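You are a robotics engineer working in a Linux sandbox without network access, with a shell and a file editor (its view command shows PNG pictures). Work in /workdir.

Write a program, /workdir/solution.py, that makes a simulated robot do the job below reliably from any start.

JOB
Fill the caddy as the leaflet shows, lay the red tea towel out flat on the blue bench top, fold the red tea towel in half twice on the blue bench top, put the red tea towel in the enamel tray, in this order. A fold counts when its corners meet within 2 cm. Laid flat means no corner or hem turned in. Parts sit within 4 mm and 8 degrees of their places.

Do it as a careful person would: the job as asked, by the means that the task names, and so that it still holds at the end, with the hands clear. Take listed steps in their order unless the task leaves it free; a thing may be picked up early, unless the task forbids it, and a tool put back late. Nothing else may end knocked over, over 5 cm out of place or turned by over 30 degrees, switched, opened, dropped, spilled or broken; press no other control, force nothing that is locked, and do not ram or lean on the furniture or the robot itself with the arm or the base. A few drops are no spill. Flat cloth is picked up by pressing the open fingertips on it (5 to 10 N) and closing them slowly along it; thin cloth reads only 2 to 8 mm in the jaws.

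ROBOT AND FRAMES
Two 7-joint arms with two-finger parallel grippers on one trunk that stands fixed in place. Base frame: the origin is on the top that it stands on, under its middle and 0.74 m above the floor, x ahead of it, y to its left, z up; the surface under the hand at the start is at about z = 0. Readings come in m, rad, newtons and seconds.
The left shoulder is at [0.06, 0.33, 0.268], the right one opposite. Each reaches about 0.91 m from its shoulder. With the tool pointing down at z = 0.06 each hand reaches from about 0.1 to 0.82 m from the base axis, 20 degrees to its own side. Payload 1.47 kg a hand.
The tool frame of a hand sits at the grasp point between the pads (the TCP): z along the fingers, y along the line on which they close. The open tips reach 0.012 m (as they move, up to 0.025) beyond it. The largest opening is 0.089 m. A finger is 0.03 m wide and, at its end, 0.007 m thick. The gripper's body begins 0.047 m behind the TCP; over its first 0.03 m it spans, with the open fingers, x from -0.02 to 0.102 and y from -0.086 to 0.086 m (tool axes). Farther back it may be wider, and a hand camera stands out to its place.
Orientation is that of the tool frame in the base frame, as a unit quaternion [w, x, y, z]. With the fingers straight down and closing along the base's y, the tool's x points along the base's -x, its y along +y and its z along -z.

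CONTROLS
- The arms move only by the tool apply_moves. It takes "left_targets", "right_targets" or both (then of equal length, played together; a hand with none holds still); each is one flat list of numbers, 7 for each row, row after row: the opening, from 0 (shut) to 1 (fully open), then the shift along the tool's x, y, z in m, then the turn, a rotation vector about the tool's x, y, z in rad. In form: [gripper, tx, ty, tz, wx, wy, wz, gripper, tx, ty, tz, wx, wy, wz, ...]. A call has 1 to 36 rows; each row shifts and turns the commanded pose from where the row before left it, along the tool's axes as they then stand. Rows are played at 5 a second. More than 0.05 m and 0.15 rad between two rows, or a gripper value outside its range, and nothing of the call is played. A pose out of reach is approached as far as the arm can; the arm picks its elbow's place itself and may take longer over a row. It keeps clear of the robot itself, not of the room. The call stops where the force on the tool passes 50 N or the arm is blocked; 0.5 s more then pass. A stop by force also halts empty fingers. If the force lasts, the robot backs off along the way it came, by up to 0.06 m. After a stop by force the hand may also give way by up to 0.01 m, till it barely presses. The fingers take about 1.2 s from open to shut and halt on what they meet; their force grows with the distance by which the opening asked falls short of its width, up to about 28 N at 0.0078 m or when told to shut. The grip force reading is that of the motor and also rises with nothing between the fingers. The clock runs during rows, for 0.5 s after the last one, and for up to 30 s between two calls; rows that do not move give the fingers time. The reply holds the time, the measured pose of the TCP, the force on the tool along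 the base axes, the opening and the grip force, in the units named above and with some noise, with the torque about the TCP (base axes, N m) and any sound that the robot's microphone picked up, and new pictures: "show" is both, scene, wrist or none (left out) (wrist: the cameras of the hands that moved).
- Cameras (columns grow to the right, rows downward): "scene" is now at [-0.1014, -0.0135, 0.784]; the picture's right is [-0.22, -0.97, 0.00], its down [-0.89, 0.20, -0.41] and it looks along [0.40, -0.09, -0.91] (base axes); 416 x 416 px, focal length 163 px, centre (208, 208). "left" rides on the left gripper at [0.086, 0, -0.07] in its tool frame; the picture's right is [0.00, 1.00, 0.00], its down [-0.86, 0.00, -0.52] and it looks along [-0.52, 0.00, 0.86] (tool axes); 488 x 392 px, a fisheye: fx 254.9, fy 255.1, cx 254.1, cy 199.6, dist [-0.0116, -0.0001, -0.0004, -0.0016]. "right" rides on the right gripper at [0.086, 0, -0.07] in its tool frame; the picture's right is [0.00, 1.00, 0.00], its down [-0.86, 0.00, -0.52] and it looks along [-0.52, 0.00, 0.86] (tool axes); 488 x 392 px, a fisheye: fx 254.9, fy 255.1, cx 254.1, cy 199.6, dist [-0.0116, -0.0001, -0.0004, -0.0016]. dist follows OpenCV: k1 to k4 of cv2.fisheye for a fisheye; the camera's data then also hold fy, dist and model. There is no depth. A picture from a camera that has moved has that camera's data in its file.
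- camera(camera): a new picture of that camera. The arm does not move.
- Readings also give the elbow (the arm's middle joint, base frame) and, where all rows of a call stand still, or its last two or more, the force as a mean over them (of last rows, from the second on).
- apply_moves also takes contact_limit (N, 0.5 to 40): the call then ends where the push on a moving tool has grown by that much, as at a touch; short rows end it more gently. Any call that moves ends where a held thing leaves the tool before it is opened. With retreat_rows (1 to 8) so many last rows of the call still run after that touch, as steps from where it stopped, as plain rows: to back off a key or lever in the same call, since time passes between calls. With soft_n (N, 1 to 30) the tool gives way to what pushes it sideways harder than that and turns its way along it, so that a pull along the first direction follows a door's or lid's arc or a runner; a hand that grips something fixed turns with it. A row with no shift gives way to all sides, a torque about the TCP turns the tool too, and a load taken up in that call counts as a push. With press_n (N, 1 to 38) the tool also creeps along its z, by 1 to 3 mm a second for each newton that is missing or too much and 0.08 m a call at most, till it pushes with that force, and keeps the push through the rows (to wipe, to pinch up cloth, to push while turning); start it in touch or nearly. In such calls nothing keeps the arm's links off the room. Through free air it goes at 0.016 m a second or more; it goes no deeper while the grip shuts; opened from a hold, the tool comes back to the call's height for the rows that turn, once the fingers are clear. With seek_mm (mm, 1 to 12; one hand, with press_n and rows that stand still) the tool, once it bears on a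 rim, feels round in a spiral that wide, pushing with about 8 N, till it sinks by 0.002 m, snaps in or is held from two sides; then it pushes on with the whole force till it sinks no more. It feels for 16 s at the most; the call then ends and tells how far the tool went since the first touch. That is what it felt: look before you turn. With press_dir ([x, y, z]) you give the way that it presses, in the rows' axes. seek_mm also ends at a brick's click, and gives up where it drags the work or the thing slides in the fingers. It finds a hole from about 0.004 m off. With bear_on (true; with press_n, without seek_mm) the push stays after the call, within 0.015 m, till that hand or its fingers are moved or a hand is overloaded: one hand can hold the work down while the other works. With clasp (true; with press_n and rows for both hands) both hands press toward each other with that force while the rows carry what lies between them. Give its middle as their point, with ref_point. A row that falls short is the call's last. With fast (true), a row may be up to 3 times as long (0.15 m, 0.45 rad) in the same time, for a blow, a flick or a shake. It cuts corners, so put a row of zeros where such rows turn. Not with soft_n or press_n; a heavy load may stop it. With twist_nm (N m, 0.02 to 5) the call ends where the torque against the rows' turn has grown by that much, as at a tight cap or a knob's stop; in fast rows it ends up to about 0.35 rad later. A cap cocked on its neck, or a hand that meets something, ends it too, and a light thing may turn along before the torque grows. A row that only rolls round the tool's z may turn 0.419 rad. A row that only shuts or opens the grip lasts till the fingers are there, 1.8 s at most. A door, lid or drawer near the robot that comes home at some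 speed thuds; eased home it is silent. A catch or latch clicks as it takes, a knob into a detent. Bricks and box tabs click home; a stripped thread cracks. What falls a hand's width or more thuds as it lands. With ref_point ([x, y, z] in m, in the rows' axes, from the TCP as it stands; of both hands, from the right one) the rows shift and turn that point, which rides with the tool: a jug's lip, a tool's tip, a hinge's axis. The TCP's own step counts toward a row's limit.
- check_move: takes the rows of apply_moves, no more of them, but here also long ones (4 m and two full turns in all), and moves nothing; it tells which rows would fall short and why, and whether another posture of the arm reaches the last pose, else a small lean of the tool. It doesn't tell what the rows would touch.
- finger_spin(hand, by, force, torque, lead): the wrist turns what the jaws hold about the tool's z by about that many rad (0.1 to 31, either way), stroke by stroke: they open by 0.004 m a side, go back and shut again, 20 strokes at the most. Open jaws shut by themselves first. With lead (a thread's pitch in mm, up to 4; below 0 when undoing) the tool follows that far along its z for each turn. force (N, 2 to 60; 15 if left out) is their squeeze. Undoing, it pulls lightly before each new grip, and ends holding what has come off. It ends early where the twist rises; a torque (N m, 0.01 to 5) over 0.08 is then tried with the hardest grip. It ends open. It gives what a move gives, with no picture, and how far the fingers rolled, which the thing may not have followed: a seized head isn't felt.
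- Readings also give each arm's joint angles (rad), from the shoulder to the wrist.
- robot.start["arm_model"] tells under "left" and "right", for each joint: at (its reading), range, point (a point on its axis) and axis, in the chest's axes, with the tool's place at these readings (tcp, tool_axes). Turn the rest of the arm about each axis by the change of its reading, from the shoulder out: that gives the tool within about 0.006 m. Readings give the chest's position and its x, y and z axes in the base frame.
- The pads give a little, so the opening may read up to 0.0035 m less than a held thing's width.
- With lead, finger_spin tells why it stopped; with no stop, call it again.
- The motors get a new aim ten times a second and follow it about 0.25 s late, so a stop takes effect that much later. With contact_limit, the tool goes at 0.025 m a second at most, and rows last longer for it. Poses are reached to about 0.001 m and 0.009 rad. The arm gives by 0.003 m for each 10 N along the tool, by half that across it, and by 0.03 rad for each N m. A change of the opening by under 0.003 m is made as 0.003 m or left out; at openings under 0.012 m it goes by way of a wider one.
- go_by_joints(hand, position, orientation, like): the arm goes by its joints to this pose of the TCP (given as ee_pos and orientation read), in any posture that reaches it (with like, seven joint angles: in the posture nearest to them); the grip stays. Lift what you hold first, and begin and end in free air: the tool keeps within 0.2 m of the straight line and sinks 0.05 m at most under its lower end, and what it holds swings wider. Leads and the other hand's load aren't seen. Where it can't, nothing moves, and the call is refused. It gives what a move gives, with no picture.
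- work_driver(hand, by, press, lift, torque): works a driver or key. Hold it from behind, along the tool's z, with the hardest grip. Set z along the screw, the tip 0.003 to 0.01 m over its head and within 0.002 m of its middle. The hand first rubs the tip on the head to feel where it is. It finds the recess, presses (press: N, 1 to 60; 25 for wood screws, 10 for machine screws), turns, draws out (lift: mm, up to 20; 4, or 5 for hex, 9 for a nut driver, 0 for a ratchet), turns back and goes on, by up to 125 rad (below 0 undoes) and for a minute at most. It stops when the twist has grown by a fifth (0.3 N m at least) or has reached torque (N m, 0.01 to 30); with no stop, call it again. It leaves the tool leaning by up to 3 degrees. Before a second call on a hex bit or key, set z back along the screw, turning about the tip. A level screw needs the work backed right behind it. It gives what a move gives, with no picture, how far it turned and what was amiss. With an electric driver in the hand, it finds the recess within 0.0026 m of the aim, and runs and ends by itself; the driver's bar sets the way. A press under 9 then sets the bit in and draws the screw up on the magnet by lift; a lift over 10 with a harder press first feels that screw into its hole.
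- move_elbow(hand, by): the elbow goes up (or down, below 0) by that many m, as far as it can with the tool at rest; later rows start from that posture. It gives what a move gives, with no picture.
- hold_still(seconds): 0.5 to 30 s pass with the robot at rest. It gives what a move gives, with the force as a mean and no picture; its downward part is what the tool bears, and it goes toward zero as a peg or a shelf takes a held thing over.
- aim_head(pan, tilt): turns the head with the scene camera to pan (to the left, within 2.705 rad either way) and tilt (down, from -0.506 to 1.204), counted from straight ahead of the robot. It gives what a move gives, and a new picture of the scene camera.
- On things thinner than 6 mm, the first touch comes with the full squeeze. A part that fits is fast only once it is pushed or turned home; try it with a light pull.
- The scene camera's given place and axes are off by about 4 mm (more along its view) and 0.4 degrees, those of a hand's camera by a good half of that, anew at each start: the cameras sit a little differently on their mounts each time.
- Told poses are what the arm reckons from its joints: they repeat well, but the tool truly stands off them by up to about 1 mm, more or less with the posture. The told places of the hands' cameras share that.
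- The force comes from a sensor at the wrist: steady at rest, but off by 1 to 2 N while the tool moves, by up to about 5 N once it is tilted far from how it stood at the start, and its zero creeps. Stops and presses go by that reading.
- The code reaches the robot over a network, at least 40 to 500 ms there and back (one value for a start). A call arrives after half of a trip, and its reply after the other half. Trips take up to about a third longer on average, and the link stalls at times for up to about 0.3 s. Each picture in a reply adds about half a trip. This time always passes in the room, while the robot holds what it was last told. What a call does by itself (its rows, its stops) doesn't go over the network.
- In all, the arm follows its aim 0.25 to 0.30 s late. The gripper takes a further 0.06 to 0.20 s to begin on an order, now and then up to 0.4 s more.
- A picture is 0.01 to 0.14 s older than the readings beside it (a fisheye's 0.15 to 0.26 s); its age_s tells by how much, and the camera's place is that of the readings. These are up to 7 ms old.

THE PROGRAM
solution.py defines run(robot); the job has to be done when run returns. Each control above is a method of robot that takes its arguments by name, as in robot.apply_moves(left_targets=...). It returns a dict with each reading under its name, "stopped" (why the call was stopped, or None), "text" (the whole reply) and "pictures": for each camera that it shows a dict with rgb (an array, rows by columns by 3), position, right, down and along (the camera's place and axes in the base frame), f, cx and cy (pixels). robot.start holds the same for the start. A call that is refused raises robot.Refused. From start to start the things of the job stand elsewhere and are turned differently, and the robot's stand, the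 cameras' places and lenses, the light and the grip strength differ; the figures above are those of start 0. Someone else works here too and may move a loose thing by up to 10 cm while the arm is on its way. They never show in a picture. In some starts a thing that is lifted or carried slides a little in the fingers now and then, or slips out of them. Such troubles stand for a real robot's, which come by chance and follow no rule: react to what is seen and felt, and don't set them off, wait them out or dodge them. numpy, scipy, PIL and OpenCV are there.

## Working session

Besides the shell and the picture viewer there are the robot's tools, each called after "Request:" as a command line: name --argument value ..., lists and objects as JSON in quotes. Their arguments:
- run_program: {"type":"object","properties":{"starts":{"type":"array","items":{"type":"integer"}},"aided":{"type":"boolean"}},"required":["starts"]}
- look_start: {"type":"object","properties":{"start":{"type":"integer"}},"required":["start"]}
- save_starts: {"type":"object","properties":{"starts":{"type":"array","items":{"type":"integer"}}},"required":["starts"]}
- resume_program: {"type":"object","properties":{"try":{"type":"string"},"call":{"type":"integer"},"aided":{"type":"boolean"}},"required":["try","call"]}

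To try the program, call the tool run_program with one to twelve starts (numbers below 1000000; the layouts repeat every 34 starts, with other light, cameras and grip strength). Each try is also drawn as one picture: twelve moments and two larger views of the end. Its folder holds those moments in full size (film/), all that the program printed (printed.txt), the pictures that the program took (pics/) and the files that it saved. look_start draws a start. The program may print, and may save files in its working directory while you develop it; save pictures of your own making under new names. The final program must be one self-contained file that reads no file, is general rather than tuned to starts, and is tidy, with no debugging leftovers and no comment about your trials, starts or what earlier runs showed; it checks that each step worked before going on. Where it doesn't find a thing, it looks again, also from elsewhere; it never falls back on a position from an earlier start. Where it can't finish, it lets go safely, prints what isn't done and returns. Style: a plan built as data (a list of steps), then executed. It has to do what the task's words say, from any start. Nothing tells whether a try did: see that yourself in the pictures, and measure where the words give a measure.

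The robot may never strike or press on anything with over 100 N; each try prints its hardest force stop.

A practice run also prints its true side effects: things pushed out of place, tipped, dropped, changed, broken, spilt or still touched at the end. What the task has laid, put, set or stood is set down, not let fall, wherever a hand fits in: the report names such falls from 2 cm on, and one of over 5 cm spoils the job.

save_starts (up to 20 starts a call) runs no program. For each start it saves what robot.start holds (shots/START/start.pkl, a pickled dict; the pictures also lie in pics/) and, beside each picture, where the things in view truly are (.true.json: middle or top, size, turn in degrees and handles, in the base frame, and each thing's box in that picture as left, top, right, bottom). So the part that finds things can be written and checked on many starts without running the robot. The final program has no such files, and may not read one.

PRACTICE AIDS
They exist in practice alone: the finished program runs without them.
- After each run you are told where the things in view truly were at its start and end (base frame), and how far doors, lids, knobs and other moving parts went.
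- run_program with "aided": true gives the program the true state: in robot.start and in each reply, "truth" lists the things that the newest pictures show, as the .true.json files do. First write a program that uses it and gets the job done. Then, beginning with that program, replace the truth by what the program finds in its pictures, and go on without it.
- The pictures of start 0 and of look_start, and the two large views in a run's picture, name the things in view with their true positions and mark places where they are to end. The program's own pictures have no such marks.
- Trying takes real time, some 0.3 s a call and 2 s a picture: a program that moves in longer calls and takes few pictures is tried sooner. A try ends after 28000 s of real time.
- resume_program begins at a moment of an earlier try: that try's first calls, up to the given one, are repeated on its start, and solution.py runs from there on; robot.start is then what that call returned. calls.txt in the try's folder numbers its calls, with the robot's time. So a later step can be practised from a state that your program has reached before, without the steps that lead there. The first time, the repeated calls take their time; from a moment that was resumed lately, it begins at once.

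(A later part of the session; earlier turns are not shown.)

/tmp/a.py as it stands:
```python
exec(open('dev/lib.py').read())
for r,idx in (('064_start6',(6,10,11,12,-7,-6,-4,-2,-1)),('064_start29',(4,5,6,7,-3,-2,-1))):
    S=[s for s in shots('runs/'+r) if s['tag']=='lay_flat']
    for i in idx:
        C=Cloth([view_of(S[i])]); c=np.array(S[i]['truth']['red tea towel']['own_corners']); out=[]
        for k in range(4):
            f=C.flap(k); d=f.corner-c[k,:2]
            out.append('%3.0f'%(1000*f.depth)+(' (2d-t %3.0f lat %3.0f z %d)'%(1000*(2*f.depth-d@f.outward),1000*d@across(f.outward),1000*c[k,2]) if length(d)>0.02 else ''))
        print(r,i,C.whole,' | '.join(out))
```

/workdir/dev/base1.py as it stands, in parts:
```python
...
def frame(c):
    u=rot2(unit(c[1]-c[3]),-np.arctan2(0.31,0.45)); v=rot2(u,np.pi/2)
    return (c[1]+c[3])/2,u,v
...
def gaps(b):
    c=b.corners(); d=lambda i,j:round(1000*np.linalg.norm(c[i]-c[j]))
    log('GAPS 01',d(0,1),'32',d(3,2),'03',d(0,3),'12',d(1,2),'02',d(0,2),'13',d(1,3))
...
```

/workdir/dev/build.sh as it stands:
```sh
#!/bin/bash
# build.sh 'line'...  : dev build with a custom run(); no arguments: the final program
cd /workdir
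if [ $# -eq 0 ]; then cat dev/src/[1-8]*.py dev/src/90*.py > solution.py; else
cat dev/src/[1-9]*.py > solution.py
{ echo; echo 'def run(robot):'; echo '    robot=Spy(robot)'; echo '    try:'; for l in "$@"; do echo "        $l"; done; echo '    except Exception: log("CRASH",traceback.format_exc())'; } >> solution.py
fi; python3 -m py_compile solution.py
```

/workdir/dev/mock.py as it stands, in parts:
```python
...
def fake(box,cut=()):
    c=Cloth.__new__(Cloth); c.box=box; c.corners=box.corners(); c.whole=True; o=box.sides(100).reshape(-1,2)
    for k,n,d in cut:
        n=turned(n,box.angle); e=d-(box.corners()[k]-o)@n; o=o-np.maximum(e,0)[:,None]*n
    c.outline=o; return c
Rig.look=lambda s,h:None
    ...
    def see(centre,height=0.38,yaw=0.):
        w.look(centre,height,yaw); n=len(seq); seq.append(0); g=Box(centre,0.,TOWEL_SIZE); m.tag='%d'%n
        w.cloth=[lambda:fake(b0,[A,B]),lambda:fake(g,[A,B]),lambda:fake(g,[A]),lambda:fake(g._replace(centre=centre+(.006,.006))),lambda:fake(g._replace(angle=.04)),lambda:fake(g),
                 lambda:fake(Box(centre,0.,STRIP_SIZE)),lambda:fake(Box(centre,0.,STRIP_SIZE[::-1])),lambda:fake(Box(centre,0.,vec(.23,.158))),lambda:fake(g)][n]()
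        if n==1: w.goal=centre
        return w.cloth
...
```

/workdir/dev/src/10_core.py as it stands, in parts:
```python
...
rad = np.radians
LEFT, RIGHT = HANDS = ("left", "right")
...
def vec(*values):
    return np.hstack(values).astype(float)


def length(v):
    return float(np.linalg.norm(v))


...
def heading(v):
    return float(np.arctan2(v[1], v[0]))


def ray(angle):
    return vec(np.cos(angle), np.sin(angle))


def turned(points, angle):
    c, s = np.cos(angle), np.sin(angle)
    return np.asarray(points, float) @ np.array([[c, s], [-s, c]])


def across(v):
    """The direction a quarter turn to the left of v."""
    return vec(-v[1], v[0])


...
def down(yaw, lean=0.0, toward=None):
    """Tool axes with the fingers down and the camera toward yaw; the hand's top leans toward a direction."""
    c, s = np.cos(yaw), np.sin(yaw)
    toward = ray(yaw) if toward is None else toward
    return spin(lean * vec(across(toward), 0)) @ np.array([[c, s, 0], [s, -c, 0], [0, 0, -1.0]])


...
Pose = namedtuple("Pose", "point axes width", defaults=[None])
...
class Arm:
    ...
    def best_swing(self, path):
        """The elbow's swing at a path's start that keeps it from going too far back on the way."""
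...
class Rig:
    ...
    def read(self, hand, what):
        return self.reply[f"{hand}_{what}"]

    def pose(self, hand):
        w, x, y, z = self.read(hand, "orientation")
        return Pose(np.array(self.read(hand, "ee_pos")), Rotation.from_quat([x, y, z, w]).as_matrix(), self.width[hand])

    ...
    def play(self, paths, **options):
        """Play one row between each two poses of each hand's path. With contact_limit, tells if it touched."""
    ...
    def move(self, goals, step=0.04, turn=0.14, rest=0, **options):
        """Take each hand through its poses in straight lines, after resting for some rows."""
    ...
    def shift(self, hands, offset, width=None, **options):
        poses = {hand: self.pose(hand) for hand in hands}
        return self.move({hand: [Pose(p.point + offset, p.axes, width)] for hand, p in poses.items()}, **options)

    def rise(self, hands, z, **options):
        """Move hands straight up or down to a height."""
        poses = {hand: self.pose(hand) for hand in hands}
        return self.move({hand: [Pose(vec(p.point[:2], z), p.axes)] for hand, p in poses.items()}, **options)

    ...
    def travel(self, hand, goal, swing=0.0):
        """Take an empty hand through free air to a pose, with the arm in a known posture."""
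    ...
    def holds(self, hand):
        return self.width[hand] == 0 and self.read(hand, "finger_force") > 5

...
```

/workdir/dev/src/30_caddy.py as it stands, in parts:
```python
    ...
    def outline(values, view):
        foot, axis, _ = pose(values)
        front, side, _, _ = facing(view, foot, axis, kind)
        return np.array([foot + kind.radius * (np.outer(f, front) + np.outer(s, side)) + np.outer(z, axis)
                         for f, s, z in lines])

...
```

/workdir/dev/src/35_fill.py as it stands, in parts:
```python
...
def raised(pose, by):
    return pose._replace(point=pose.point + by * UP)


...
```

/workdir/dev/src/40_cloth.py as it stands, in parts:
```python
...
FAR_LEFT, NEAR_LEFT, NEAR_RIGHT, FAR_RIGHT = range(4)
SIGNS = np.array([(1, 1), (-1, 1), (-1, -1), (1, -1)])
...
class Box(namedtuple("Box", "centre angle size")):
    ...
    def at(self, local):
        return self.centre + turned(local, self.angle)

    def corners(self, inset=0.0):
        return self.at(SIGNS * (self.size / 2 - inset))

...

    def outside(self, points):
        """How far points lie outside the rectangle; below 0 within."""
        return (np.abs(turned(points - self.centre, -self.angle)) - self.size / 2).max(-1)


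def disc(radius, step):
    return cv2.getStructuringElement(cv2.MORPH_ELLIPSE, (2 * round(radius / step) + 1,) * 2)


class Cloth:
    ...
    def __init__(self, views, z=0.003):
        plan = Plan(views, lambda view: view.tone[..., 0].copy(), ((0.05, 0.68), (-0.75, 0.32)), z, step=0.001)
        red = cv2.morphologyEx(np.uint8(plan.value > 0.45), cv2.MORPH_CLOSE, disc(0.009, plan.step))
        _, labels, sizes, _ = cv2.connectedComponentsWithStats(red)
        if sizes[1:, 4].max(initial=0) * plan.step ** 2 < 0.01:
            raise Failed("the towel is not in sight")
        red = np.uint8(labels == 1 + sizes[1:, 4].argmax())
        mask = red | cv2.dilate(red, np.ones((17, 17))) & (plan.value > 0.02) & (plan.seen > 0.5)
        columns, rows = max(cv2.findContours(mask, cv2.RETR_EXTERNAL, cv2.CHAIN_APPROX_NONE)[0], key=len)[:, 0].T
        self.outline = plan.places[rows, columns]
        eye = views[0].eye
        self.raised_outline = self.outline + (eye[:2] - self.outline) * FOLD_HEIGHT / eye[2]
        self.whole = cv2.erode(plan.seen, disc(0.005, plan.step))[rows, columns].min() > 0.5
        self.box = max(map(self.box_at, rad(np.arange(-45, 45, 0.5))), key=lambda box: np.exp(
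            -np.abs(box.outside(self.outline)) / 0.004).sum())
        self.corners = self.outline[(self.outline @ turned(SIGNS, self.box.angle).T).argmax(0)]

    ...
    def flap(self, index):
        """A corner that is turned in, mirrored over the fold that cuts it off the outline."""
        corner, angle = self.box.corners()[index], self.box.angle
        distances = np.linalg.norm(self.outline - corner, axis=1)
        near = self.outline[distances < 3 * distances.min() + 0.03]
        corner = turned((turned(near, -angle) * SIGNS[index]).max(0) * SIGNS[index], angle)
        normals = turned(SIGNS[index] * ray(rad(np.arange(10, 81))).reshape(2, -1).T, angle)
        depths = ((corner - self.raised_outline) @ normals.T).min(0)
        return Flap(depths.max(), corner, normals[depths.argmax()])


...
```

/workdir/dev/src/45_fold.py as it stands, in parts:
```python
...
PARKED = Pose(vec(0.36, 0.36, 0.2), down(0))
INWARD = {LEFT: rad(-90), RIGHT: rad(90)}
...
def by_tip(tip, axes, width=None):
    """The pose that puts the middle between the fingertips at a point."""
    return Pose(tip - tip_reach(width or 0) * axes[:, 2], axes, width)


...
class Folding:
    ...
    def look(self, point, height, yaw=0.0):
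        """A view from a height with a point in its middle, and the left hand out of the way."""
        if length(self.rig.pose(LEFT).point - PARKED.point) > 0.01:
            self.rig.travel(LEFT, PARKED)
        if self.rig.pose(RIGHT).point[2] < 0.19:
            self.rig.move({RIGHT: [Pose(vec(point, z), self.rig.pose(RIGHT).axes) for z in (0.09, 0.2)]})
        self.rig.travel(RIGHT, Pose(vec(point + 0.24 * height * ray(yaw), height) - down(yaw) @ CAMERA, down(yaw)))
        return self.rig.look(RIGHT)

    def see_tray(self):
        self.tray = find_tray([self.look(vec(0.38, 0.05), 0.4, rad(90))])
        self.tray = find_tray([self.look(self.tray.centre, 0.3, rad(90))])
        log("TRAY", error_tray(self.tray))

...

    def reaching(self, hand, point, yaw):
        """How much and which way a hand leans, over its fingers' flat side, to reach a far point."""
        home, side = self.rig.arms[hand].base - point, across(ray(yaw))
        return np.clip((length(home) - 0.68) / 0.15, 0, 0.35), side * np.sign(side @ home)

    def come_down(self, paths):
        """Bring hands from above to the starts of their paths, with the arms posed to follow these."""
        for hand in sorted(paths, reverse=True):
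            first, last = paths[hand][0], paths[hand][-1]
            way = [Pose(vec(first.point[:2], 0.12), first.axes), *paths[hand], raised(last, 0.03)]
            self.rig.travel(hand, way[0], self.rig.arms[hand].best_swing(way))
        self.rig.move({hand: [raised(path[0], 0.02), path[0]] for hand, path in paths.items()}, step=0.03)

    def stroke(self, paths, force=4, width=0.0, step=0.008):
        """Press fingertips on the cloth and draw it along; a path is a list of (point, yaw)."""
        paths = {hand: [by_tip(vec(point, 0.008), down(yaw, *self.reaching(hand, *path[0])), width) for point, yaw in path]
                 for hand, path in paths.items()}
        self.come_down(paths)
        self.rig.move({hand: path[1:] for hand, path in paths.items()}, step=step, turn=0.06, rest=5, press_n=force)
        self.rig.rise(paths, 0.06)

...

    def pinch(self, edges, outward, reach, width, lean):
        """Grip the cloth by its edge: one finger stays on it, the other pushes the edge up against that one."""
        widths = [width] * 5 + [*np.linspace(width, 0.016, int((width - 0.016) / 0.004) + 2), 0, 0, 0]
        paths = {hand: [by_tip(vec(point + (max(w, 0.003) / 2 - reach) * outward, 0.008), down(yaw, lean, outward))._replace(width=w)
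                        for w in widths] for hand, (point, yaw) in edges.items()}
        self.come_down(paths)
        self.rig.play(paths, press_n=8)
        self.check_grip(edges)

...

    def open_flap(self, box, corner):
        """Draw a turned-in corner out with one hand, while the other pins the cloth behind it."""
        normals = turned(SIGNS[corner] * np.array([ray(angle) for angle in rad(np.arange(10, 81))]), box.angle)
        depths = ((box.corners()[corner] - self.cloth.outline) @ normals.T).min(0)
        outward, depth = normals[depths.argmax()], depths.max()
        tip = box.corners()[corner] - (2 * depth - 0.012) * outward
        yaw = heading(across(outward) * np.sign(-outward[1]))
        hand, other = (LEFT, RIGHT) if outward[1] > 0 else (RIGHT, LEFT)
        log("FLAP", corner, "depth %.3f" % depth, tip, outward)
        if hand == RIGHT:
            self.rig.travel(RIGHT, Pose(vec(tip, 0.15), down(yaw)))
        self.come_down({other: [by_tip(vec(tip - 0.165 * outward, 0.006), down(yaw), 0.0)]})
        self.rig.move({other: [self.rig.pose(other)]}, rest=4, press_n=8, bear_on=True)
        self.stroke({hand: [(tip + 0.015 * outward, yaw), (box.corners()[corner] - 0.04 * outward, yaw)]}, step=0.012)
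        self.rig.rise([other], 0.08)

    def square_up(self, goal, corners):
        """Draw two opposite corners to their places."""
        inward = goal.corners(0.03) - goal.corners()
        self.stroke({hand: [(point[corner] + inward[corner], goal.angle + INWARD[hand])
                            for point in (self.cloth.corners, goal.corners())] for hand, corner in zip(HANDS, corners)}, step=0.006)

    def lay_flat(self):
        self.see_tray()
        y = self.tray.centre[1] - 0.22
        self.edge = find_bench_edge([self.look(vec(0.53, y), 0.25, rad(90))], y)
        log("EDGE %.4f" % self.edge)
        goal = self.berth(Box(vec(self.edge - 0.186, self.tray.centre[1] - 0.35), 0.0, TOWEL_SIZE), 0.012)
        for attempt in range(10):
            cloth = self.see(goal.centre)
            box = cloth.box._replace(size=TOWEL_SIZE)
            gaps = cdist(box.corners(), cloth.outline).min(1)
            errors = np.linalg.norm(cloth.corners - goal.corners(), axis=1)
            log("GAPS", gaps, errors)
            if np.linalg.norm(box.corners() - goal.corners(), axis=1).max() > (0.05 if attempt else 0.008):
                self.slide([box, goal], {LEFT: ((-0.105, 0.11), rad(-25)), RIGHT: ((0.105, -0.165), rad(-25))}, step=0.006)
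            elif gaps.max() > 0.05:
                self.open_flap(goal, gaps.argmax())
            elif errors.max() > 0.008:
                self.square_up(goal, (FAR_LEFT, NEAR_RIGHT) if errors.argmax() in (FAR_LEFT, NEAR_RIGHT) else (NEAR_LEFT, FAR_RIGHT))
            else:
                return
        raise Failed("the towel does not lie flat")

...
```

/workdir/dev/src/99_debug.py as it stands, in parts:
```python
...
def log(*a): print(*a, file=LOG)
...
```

View /tmp/o.png

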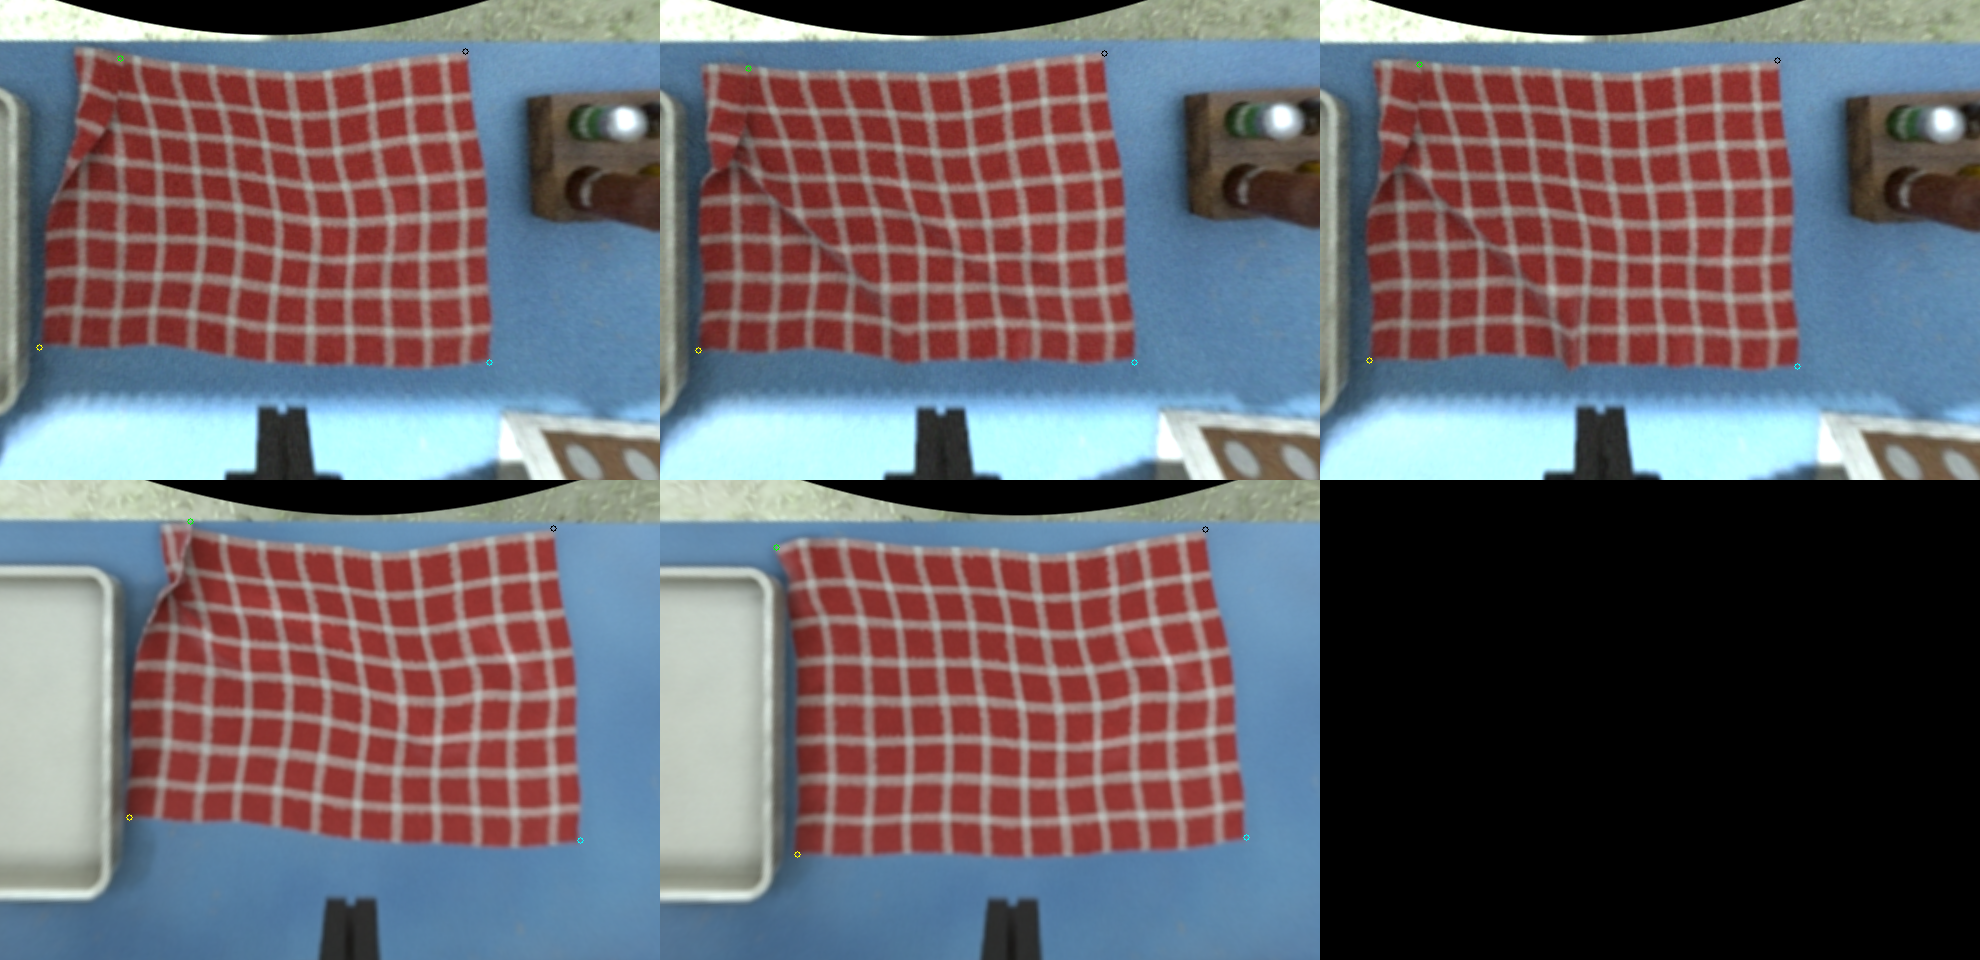

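```bash
cd /workdir; python3 - <<'E'
p='dev/src/40_cloth.py'; s=open(p).read()
s=s.replace('''        distances = np.linalg.norm(self.outline - corner, axis=1)
        near = self.outline[distances < 3 * distances.min() + 0.03]
        corner = turned((turned(near, -angle) * SIGNS[index]).max(0) * SIGNS[index], angle)
''','''        for _ in range(3):
            distances = np.linalg.norm(self.outline - corner, axis=1)
            near = self.outline[distances < 3.2 * distances.min() + 0.02]
            corner = turned((turned(near, -angle) * SIGNS[index]).max(0) * SIGNS[index], angle)
''')
s=s.replace("self.whole = cv2.erode(plan.seen, disc(0.005, plan.step))","self.whole = cv2.erode(plan.seen, disc(0.002, plan.step))")
open(p,'w').write(s)
p='dev/src/45_fold.py'; s=open(p).read()
a=s.index("    def open_flap"); b=s.index("    def square_up")
s=s[:a]+'''    def open_flap(self, flap):
        """Draw a turned-in corner out with one hand, while the other pins the cloth behind it; then brush it over."""
        rig, (depth, corner, outward) = self.rig, flap
        tip = corner - (2 * depth - 0.017) * outward
        yaw = heading(across(outward) * np.sign(-outward[1]))
        hand, other = (LEFT, RIGHT) if outward[1] > 0 else (RIGHT, LEFT)
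        log("FLAP depth %.3f" % depth, tip, outward)
        if hand == RIGHT:
            rig.travel(RIGHT, Pose(vec(tip, 0.15), down(yaw)))
        else:
            rig.travel(LEFT, PARKED)
            self.lift_right(tip - 0.165 * outward)
        self.come_down({other: [by_tip(vec(tip - 0.165 * outward, 0.006), down(yaw), 0.0)]})
        rig.shift([other], 0, rest=3, press_n=8, bear_on=True)
        self.stroke({hand: [(tip + 0.014 * outward, yaw), (corner - 0.035 * outward, yaw)]}, step=0.012)
        rig.move({hand: [by_tip(vec(corner - back * outward, z), rig.pose(hand).axes)
                         for back, z in ((0.11, 0.04), (0.11, 0.006), (0.03, 0.006), (0.03, 0.03))]}, step=0.02)
        rig.rise([other], 0.08)

'''+s[b:]
s=s.replace('''        if self.rig.pose(RIGHT).point[2] < 0.19:
            self.rig.move({RIGHT: [Pose(vec(point, z), self.rig.pose(RIGHT).axes) for z in (0.09, 0.2)]})
''','''        self.lift_right(point)
''')
s=s.replace('''    def see_tray(self):''','''    def lift_right(self, point):
        """Raise a low right hand only over a point: close to its own base, its elbow would go too far back."""
        if self.rig.pose(RIGHT).point[2] < 0.19:
            self.rig.move({RIGHT: [Pose(vec(point, z), self.rig.pose(RIGHT).axes) for z in (0.09, 0.2)]})

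    def see_tray(self):''')
s=s.replace('''            gaps = cdist(box.corners(), cloth.outline).min(1)
''','''            flaps = [flap for flap in map(cloth.flap, (NEAR_RIGHT, NEAR_LEFT, FAR_RIGHT, FAR_LEFT)) if flap.depth > 0.03]
''')
s=s.replace('''log("GAPS", gaps, errors)''','''log("FLAPS", [round(cloth.flap(k).depth, 3) for k in range(4)], errors)''')
s=s.replace('''            elif gaps.max() > 0.05:
                self.open_flap(goal, gaps.argmax())
''','''            elif flaps:
                for flap in flaps:
                    self.open_flap(flap)
''')
s=s.replace("(point + 0.24 * height * ray(yaw), height)","(point + 0.26 * height * ray(yaw), height)")
open(p,'w').write(s)
p='dev/mock.py'; s=open(p).read()
s=s.replace("c.outline=o;","c.outline=c.raised_outline=o;").replace("lambda:fake(g,[A]),","lambda:fake(g,[(2,B[1],.04)]),")
open(p,'w').write(s)
E
python3 /tmp/a.py | cut -c1-150; python3 dev/mock.py | cut -c1-200 | head -12
```

```text
064_start6 6 True 116 (2d-t  22 lat  -4 z 2) |  12 | 128 (2d-t  12 lat  -4 z 2) |   8
064_start6 10 False  88 (2d-t  -6 lat  -5 z 2) |  12 |  46 (2d-t   4 lat   7 z 25) |   9
064_start6 11 True  88 (2d-t  -5 lat  -3 z 2) |  11 |  46 (2d-t   2 lat   6 z 25) |   9
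064_start6 12 True 109 (2d-t  13 lat  19 z 2) |  12 |  16 |  10
064_start6 -7 True 108 (2d-t  11 lat  25 z 2) |  12 |  15 |   8
064_start6 -6 False 108 (2d-t  10 lat  23 z 2) |  13 |  17 |   9
064_start6 -4 True 110 (2d-t  13 lat  25 z 2) |  11 |  16 |   9
064_start6 -2 True   9 (2d-t -25 lat  20 z 3) |  11 |  14 |  10
064_start6 -1 True   8 (2d-t -25 lat  18 z 3) |  10 |  15 |   9
064_start29 4 False 118 (2d-t  20 lat  21 z 2) |  10 | 137 (2d-t  24 lat  13 z 2) |   9
064_start29 5 False 113 (2d-t  16 lat  10 z 2) |  11 | 132 (2d-t  16 lat  -5 z 2) |   6
064_start29 6 True 117 (2d-t  20 lat   5 z 2) |  11 | 130 (2d-t  16 lat -10 z 2) |   9
064_start29 7 False  91 (2d-t  -7 lat   4 z 2) |  11 |  19 |  10
064_start29 -3 True 109 (2d-t  10 lat  27 z 2) |  12 |  14 |   9
064_start29 -2 True  14 (2d-t  -6 lat  19 z 26) |  13 |  18 |  38 (2d-t  45 lat -13 z 1)
064_start29 -1 True  13 |  12 |  14 |  12
0 FAIL a pose is out of the left arm's reach at 2 lay_flat>open_flap>come_down [ 0.412 -0.305] {} {}
1 FAIL the arms have no room for a move at 2 lay_flat>open_flap>move>play [ 0.412 -0.246] {} {}
2 FAIL a pose is out of the left arm's reach at 2 lay_flat>open_flap>come_down [ 0.412 -0.298] {} {}
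3 FAIL a pose is out of the left arm's reach at 2 lay_flat>open_flap>come_down [ 0.412 -0.305] {} {}
4 FAIL a pose is out of the left arm's reach at 2 lay_flat>open_flap>come_down [ 0.412 -0.305] {} {}
5 FAIL the arms have no room for a move at 2 lay_flat>open_flap>move>play [ 0.412 -0.255] {} {}
6 FAIL a pose is out of the right arm's reach at 2 lay_flat>open_flap [ 0.412 -0.205] {} {}
7 FAIL a pose is out of the left arm's reach at 2 lay_flat>open_flap>come_down [ 0.362 -0.304] {} {}
8 FAIL the arms have no room for a move at 2 lay_flat>open_flap>move>play [ 0.412 -0.254] {} {}
9 FAIL a pose is out of the left arm's reach at 2 lay_flat>open_flap>come_down [ 0.412 -0.305] {} {}
10 FAIL a pose is out of the left arm's reach at 2 lay_flat>open_flap>come_down [ 0.412 -0.305] {} {}
11 FAIL the arms have no room for a move at 2 lay_flat>open_flap>move>play [ 0.412 -0.255] {} {}
```

```bash
cd /workdir; python3 - <<'E'
p='dev/src/45_fold.py'; s=open(p).read()
a=s.index("    def open_flap"); b=s.index("    def square_up")
s=s[:a]+'''    def open_flap(self, flap):
        """Draw a turned-in corner out with one hand, while the other pins the cloth behind it; then brush it over."""
        rig, box, (depth, corner, outward) = self.rig, self.cloth.box, flap
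        tip = corner - (2 * depth - 0.017) * outward
        pin = box.nearest(corner - max(0.39, 2 * depth + 0.15) * outward, inset=0.04)
        yaw = heading(across(outward) * np.sign(-outward[1]))
        hand, other = (LEFT, RIGHT) if outward[1] > 0 else (RIGHT, LEFT)
        log("FLAP depth %.3f" % depth, tip, outward)
        paths = self.come_down(self.fingertips({hand: [(tip + 0.014 * outward, yaw), (corner - 0.035 * outward, yaw)],
                                                other: [(pin, yaw)]}))
        rig.shift([other], 0, rest=4, press_n=8, bear_on=True)
        self.draw({hand: paths[hand]}, step=0.012)
        rig.move({hand: [by_tip(vec(corner - back * outward, z), rig.pose(hand).axes)
                         for back, z in ((0.11, 0.035), (0.11, 0.006), (0.03, 0.006), (0.04, 0.03))]}, step=0.02)
        rig.rise([other], 0.08)

'''+s[b:]
a=s.index("    def reaching"); b=s.index("    def pinch")
s=s[:a]+'''    def fingertips(self, paths, width=0.0):
        """Paths of (point, yaw) as poses just over the cloth; a hand leans over its fingers' flat side to reach far."""
        poses = {}
        for hand, path in paths.items():
            home, side = self.rig.arms[hand].base - path[0][0], across(ray(path[0][1]))
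            lean = np.clip((length(home) - 0.68) / 0.15, 0, 0.35)
            poses[hand] = [by_tip(vec(point, 0.008), down(yaw, lean, side * np.sign(side @ home)), width) for point, yaw in path]
        return poses

    def come_down(self, paths):
        """Bring hands from above to the starts of their paths, with the arms posed to follow these."""
        for hand in sorted(paths, reverse=True):
            first, last = paths[hand][0], paths[hand][-1]
            way = [Pose(vec(first.point[:2], 0.12), first.axes), *paths[hand], raised(last, 0.03)]
            self.lift(hand, way[0].point)
            self.rig.travel(hand, way[0], self.rig.arms[hand].best_swing(way))
        self.rig.move({hand: [raised(path[0], 0.02), path[0]] for hand, path in paths.items()}, step=0.03)
        return paths

    def draw(self, paths, force=4, step=0.006):
        """Press the fingertips on the cloth and draw it along."""
        self.rig.move({hand: path[1:] for hand, path in paths.items()}, step=step, turn=0.06, rest=5, press_n=force)
        self.rig.rise(paths, 0.06)

    def slide(self, boxes, holds, width=0.0, **options):
        """Draw the whole towel from box to box; holds gives each hand's (point, yaw) in the box's frame."""
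        paths = {hand: [(box.at(point), box.angle + yaw) for box in boxes] for hand, (point, yaw) in holds.items()}
        self.draw(self.come_down(self.fingertips(paths, width)), **options)

'''+s[b:]
a=s.index("    def lift_right"); b=s.index("    def see_tray")
s=s[:a]+'''    def lift(self, hand, point):
        """Take a low right hand to a point, rising only there: close to its base, its elbow would go too far back."""
        here = self.rig.pose(hand)
        if hand == RIGHT and here.point[2] < 0.11:
            self.rig.move({hand: [Pose(vec(point[:2], z), here.axes) for z in (0.09, point[2])]})

'''+s[b:]
s=s.replace("self.lift_right(point)","self.lift(RIGHT, vec(point, 0.2))")
s=s.replace('''        self.stroke({hand: [(point[corner] + inward[corner], goal.angle + INWARD[hand])
                            for point in (self.cloth.corners, goal.corners())] for hand, corner in zip(HANDS, corners)}, step=0.006)
''','''        paths = {hand: [(points[corner] + inward[corner], goal.angle + INWARD[hand]) for points in (self.cloth.corners, goal.corners())]
                 for hand, corner in zip(HANDS, corners)}
        self.draw(self.come_down(self.fingertips(paths)))
''')
s=s.replace("rad(-25))}, step=0.006)","rad(-25))})")
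s=s.replace('''        self.come_down(paths)
        self.rig.play(paths, press_n=8)''','''        self.rig.play(self.come_down(paths), press_n=8)''')
open(p,'w').write(s)
p='dev/src/40_cloth.py'; s=open(p).read()
s=s.replace('''    def outside(self, points):''','''    def nearest(self, point, inset):
        return self.at(np.clip(turned(point - self.centre, -self.angle), inset - self.size / 2, self.size / 2 - inset))

    def outside(self, points):''')
open(p,'w').write(s)
E
python3 dev/mock.py | cut -c1-200 | head -12
```

```text
23 ok [ 0.362 -0.255] {} {'1': ('right', 3, -0.0), '5': ('right', 3, -0.01)}
33 FAIL the arms have no room for a move at 5 fold_lengthwise>unhand>move>play [ 0.362 -0.248] {} {'1': ('right', 3, -0.0)}
```

```bash
cd /workdir; dev/build.sh 'rig=Rig(robot)' 'dev_towel(rig, dev_fill(rig))'; nproc
```

```text
2
```

Request:
run_program --starts '[29,2,6,7,4,11]' --aided true

```text
start 29: the program ran to its end; ended at 362 s after 204 calls; force stops 0; side effects: none; picture: runs/065_start29/film.png
truly, at the start (base frame, m): sauce caddy middle [0.47, -0.767, 0.017], turned 97.0 degrees; tomato sauce bottle middle [0.312, -0.599, 0.065], turned 175.0 degrees; mustard bottle middle [0.34, -0.731, 0.065], turned 67.0 degrees; relish bottle middle [0.268, -0.766, 0.065], turned -162.0 degrees; salt pot middle [0.19, -0.567, 0.035], turned 131.0 degrees; pepper pot middle [0.412, -0.597, 0.035], turned -53.0 degrees; herb pot middle [0.237, -0.688, 0.035], turned -180.0 degrees; red tea towel middle [0.381, -0.293, 0.003], its own corners [[0.452, -0.25, 0.002], [0.188, -0.098, 0.004], [0.37, -0.319, 0.002], [0.569, -0.489, 0.004]], 72% lying open; blue bench top top [0.24, -0.3, 0.0], turned 90.0 degrees; towel tray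 top [0.395, 0.045, 0.004], turned 90.0 degrees; enamel tray middle [0.395, 0.045, 0.015], turned 90.0 degrees; leaflet middle [0.049, -0.667, 0.133], turned 92.0 degrees
truly, at the end (base frame, m): sauce caddy middle [0.47, -0.767, 0.017], turned 97.0 degrees; pepper pot middle [0.503, -0.761, 0.043], turned -46.0 degrees; red tea towel middle [0.403, -0.187, 0.005], its own corners [[0.293, -0.271, 0.001], [0.291, -0.258, 0.001], [0.302, -0.264, 0.006], [0.295, -0.258, 0.004]], 26% lying open; blue bench top top [0.24, -0.3, 0.0], turned 90.0 degrees; towel tray top [0.395, 0.045, 0.004], turned 90.0 degrees; enamel tray middle [0.395, 0.045, 0.015], turned 90.0 degrees

start 2: the program ran to its end; ended at 454 s after 226 calls; force stops 0; side effects: none; picture: runs/065_start2/film.png
truly, at the start (base frame, m): sauce caddy middle [0.481, -0.634, 0.017], turned 99.0 degrees; tomato sauce bottle middle [0.223, -0.537, 0.065], turned 164.0 degrees; mustard bottle middle [0.32, -0.835, 0.065], turned 127.0 degrees; relish bottle middle [0.25, -0.711, 0.065], turned 68.0 degrees; salt pot middle [0.521, -0.788, 0.035], turned -81.0 degrees; pepper pot middle [0.414, -0.846, 0.035], turned 29.0 degrees; herb pot middle [0.307, -0.634, 0.035], turned -90.0 degrees; red tea towel middle [0.318, -0.291, 0.003], its own corners [[0.39, -0.25, 0.002], [0.133, -0.088, 0.004], [0.307, -0.316, 0.002], [0.498, -0.494, 0.004]], 72% lying open; blue bench top top [0.24, -0.3, 0.0], turned 90.0 degrees; towel tray top [0.395, 0.045, 0.004], turned 90.0 degrees; leaflet middle [0.069, -0.622, 0.133], turned 87.0 degrees; enamel tray middle [0.395, 0.045, 0.015], turned 90.0 degrees
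truly, at the end (base frame, m): sauce caddy middle [0.48, -0.636, 0.017], turned 100.0 degrees; tomato sauce bottle middle [0.462, -0.703, 0.073], turned 159.0 degrees; relish bottle middle [0.439, -0.577, 0.073], turned 62.0 degrees; salt pot middle [0.524, -0.693, 0.043], turned -87.0 degrees; pepper pot middle [0.513, -0.63, 0.043], turned 23.0 degrees; herb pot middle [0.503, -0.569, 0.043], turned -95.0 degrees; red tea towel middle [0.362, -0.045, 0.019], its own corners [[0.293, -0.223, 0.004], [0.309, -0.243, 0.008], [0.278, -0.029, 0.005], [0.285, -0.019, 0.005]], 29% lying open; blue bench top top [0.24, -0.3, 0.0], turned 90.0 degrees; towel tray top [0.395, 0.045, 0.004], turned 90.0 degrees; enamel tray middle [0.395, 0.045, 0.015], turned 90.0 degrees

start 6: the program ran to its end; ended at 447 s after 250 calls; force stops 0; side effects: none; picture: runs/065_start6/film.png
truly, at the start (base frame, m): sauce caddy middle [0.489, -0.563, 0.017], turned 93.0 degrees; tomato sauce bottle middle [0.322, -0.533, 0.065], turned 14.0 degrees; mustard bottle middle [0.385, -0.569, 0.065], turned 88.0 degrees; relish bottle middle [0.344, -0.417, 0.065], turned -19.0 degrees; salt pot middle [0.267, -0.712, 0.035], turned -92.0 degrees; pepper pot middle [0.355, -0.724, 0.035], turned 61.0 degrees; herb pot middle [0.385, -0.648, 0.035], turned 36.0 degrees; red tea towel middle [0.398, -0.201, 0.003], its own corners [[0.471, -0.161, 0.002], [0.216, 0.004, 0.004], [0.387, -0.227, 0.002], [0.575, -0.407, 0.003]], 72% lying open; blue bench top top [0.24, -0.2, 0.0], turned 90.0 degrees; towel tray top [0.395, 0.145, 0.004], turned 90.0 degrees; leaflet middle [0.113, -0.644, 0.133], turned 85.0 degrees; enamel tray middle [0.395, 0.145, 0.015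], turned 90.0 degrees
truly, at the end (base frame, m): sauce caddy middle [0.488, -0.563, 0.017], turned 93.0 degrees; tomato sauce bottle middle [0.459, -0.629, 0.073], turned 16.0 degrees; mustard bottle middle [0.457, -0.566, 0.073], turned 76.0 degrees; relish bottle middle [0.453, -0.503, 0.073], turned -29.0 degrees; red tea towel middle [0.395, 0.13, 0.011], its own corners [[0.277, 0.075, 0.008], [0.29, 0.037, 0.005], [0.277, 0.081, 0.009], [0.273, 0.09, 0.009]], 27% lying open; blue bench top top [0.24, -0.2, 0.0], turned 90.0 degrees; towel tray top [0.395, 0.145, 0.004], turned 90.0 degrees; enamel tray middle [0.395, 0.145, 0.015], turned 90.0 degrees

start 7: the program ran to its end; ended at 424 s after 209 calls; force stops 0; side effects: none; picture: runs/065_start7/film.png
truly, at the start (base frame, m): sauce caddy middle [0.444, -0.643, 0.017], turned 94.0 degrees; tomato sauce bottle middle [0.12, -0.469, 0.065], turned 68.0 degrees; mustard bottle middle [0.255, -0.62, 0.065], turned 156.0 degrees; relish bottle middle [0.319, -0.547, 0.065], turned -94.0 degrees; salt pot middle [0.245, -0.727, 0.035], turned -84.0 degrees; pepper pot middle [0.351, -0.806, 0.035], turned -82.0 degrees; herb pot middle [0.281, -0.791, 0.035], turned -73.0 degrees; red tea towel middle [0.333, -0.303, 0.003], its own corners [[0.404, -0.261, 0.002], [0.143, -0.106, 0.004], [0.321, -0.329, 0.002], [0.518, -0.502, 0.004]], 72% lying open; blue bench top top [0.19, -0.3, 0.0], turned 90.0 degrees; towel tray top [0.345, 0.045, 0.004], turned 90.0 degrees; leaflet middle [0.001, -0.74, 0.133], turned 83.0 degrees; enamel tray middle [0.345, 0.045, 0.015], turned 90.0 degrees
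truly, at the end (base frame, m): sauce caddy middle [0.445, -0.637, 0.017], turned 94.0 degrees; tomato sauce bottle middle [0.419, -0.703, 0.073], turned 11.0 degrees; mustard bottle middle [0.414, -0.64, 0.073], turned 159.0 degrees; relish bottle middle [0.409, -0.576, 0.073], turned -91.0 degrees; salt pot middle [0.481, -0.696, 0.043], turned -81.0 degrees; pepper pot middle [0.476, -0.636, 0.043], turned -77.0 degrees; herb pot middle [0.472, -0.573, 0.043], turned -52.0 degrees; red tea towel middle [0.341, 0.023, 0.01], its own corners [[0.223, -0.04, 0.008], [0.227, -0.042, 0.005], [0.22, -0.034, 0.008], [0.218, -0.017, 0.007]], 25% lying open; blue bench top top [0.19, -0.3, 0.0], turned 90.0 degrees; towel tray top [0.345, 0.045, 0.004], turned 90.0 degrees; enamel tray middle [0.345, 0.045, 0.015], turned 90.0 degrees

start 4: the program ran to its end; ended at 356 s after 191 calls; force stops 0; side effects: none; picture: runs/065_start4/film.png
truly, at the start (base frame, m): sauce caddy middle [0.49, -0.675, 0.017], turned 83.0 degrees; tomato sauce bottle middle [0.267, -0.471, 0.065], turned -164.0 degrees; mustard bottle middle [0.291, -0.551, 0.065], turned 171.0 degrees; relish bottle middle [0.268, -0.711, 0.065], turned 119.0 degrees; salt pot middle [0.263, -0.634, 0.035], turned 145.0 degrees; pepper pot middle [0.365, -0.527, 0.035], turned -10.0 degrees; herb pot middle [0.315, -0.822, 0.035], turned -14.0 degrees; red tea towel middle [0.401, -0.303, 0.003], its own corners [[0.476, -0.266, 0.002], [0.228, -0.09, 0.004], [0.388, -0.327, 0.002], [0.569, -0.516, 0.004]], 72% lying open; blue bench top top [0.24, -0.3, 0.0], turned 90.0 degrees; towel tray top [0.395, 0.045, 0.004], turned 90.0 degrees; leaflet middle [0.038, -0.659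, 0.133], turned 95.0 degrees; enamel tray middle [0.395, 0.045, 0.015], turned 90.0 degrees
truly, at the end (base frame, m): sauce caddy middle [0.489, -0.675, 0.017], turned 84.0 degrees; tomato sauce bottle middle [0.452, -0.732, 0.073], turned -172.0 degrees; mustard bottle middle [0.459, -0.672, 0.073], turned 165.0 degrees; relish bottle middle [0.465, -0.608, 0.073], turned 112.0 degrees; salt pot middle [0.513, -0.741, 0.043], turned 146.0 degrees; pepper pot middle [0.521, -0.678, 0.043], turned -16.0 degrees; herb pot middle [0.528, -0.615, 0.043], turned -20.0 degrees; red tea towel middle [0.378, -0.176, 0.003], its own corners [[0.146, -0.252, 0.011], [0.149, -0.257, 0.001], [0.6, -0.254, 0.001], [0.603, -0.234, 0.013]], 52% lying open; blue bench top top [0.24, -0.3, 0.0], turned 90.0 degrees; towel tray top [0.395, 0.045, 0.004], turned 90.0 degrees; enamel tray middle [0.395, 0.045, 0.015], turned 90.0 degrees

start 11: the program ran to its end; ended at 500 s after 239 calls; force stops 0; side effects: none; picture: runs/065_start11/film.png
truly, at the start (base frame, m): sauce caddy middle [0.512, -0.637, 0.017], turned 93.0 degrees; tomato sauce bottle middle [0.344, -0.475, 0.065], turned 144.0 degrees; mustard bottle middle [0.334, -0.633, 0.065], turned -9.0 degrees; relish bottle middle [0.301, -0.559, 0.065], turned -144.0 degrees; salt pot middle [0.391, -0.752, 0.035], turned -5.0 degrees; pepper pot middle [0.327, -0.784, 0.035], turned -114.0 degrees; herb pot middle [0.394, -0.572, 0.035], turned -89.0 degrees; red tea towel middle [0.364, -0.24, 0.003], its own corners [[0.436, -0.199, 0.002], [0.18, -0.036, 0.004], [0.352, -0.265, 0.002], [0.543, -0.443, 0.004]], 72% lying open; blue bench top top [0.24, -0.25, 0.0], turned 90.0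 degrees; towel tray top [0.395, 0.095, 0.004], turned 90.0 degrees; leaflet middle [0.08, -0.7, 0.133], turned 93.0 degrees; enamel tray middle [0.395, 0.095, 0.015], turned 90.0 degrees
truly, at the end (base frame, m): sauce caddy middle [0.511, -0.637, 0.017], turned 93.0 degrees; tomato sauce bottle middle [0.483, -0.704, 0.073], turned 147.0 degrees; mustard bottle middle [0.48, -0.64, 0.073], turned -6.0 degrees; relish bottle middle [0.477, -0.577, 0.073], turned -125.0 degrees; herb pot middle [0.54, -0.574, 0.043], turned -131.0 degrees; red tea towel middle [0.414, -0.264, 0.001], its own corners [[0.571, -0.025, 0.001], [0.258, -0.036, 0.001], [0.259, -0.491, 0.001], [0.573, -0.484, 0.001]], 100% lying open; blue bench top top [0.24, -0.25, 0.0], turned 90.0 degrees; towel tray top [0.395, 0.095, 0.004], turned 90.0 degrees; enamel tray middle [0.395, 0.095, 0.015], turned 90.0 degrees
```

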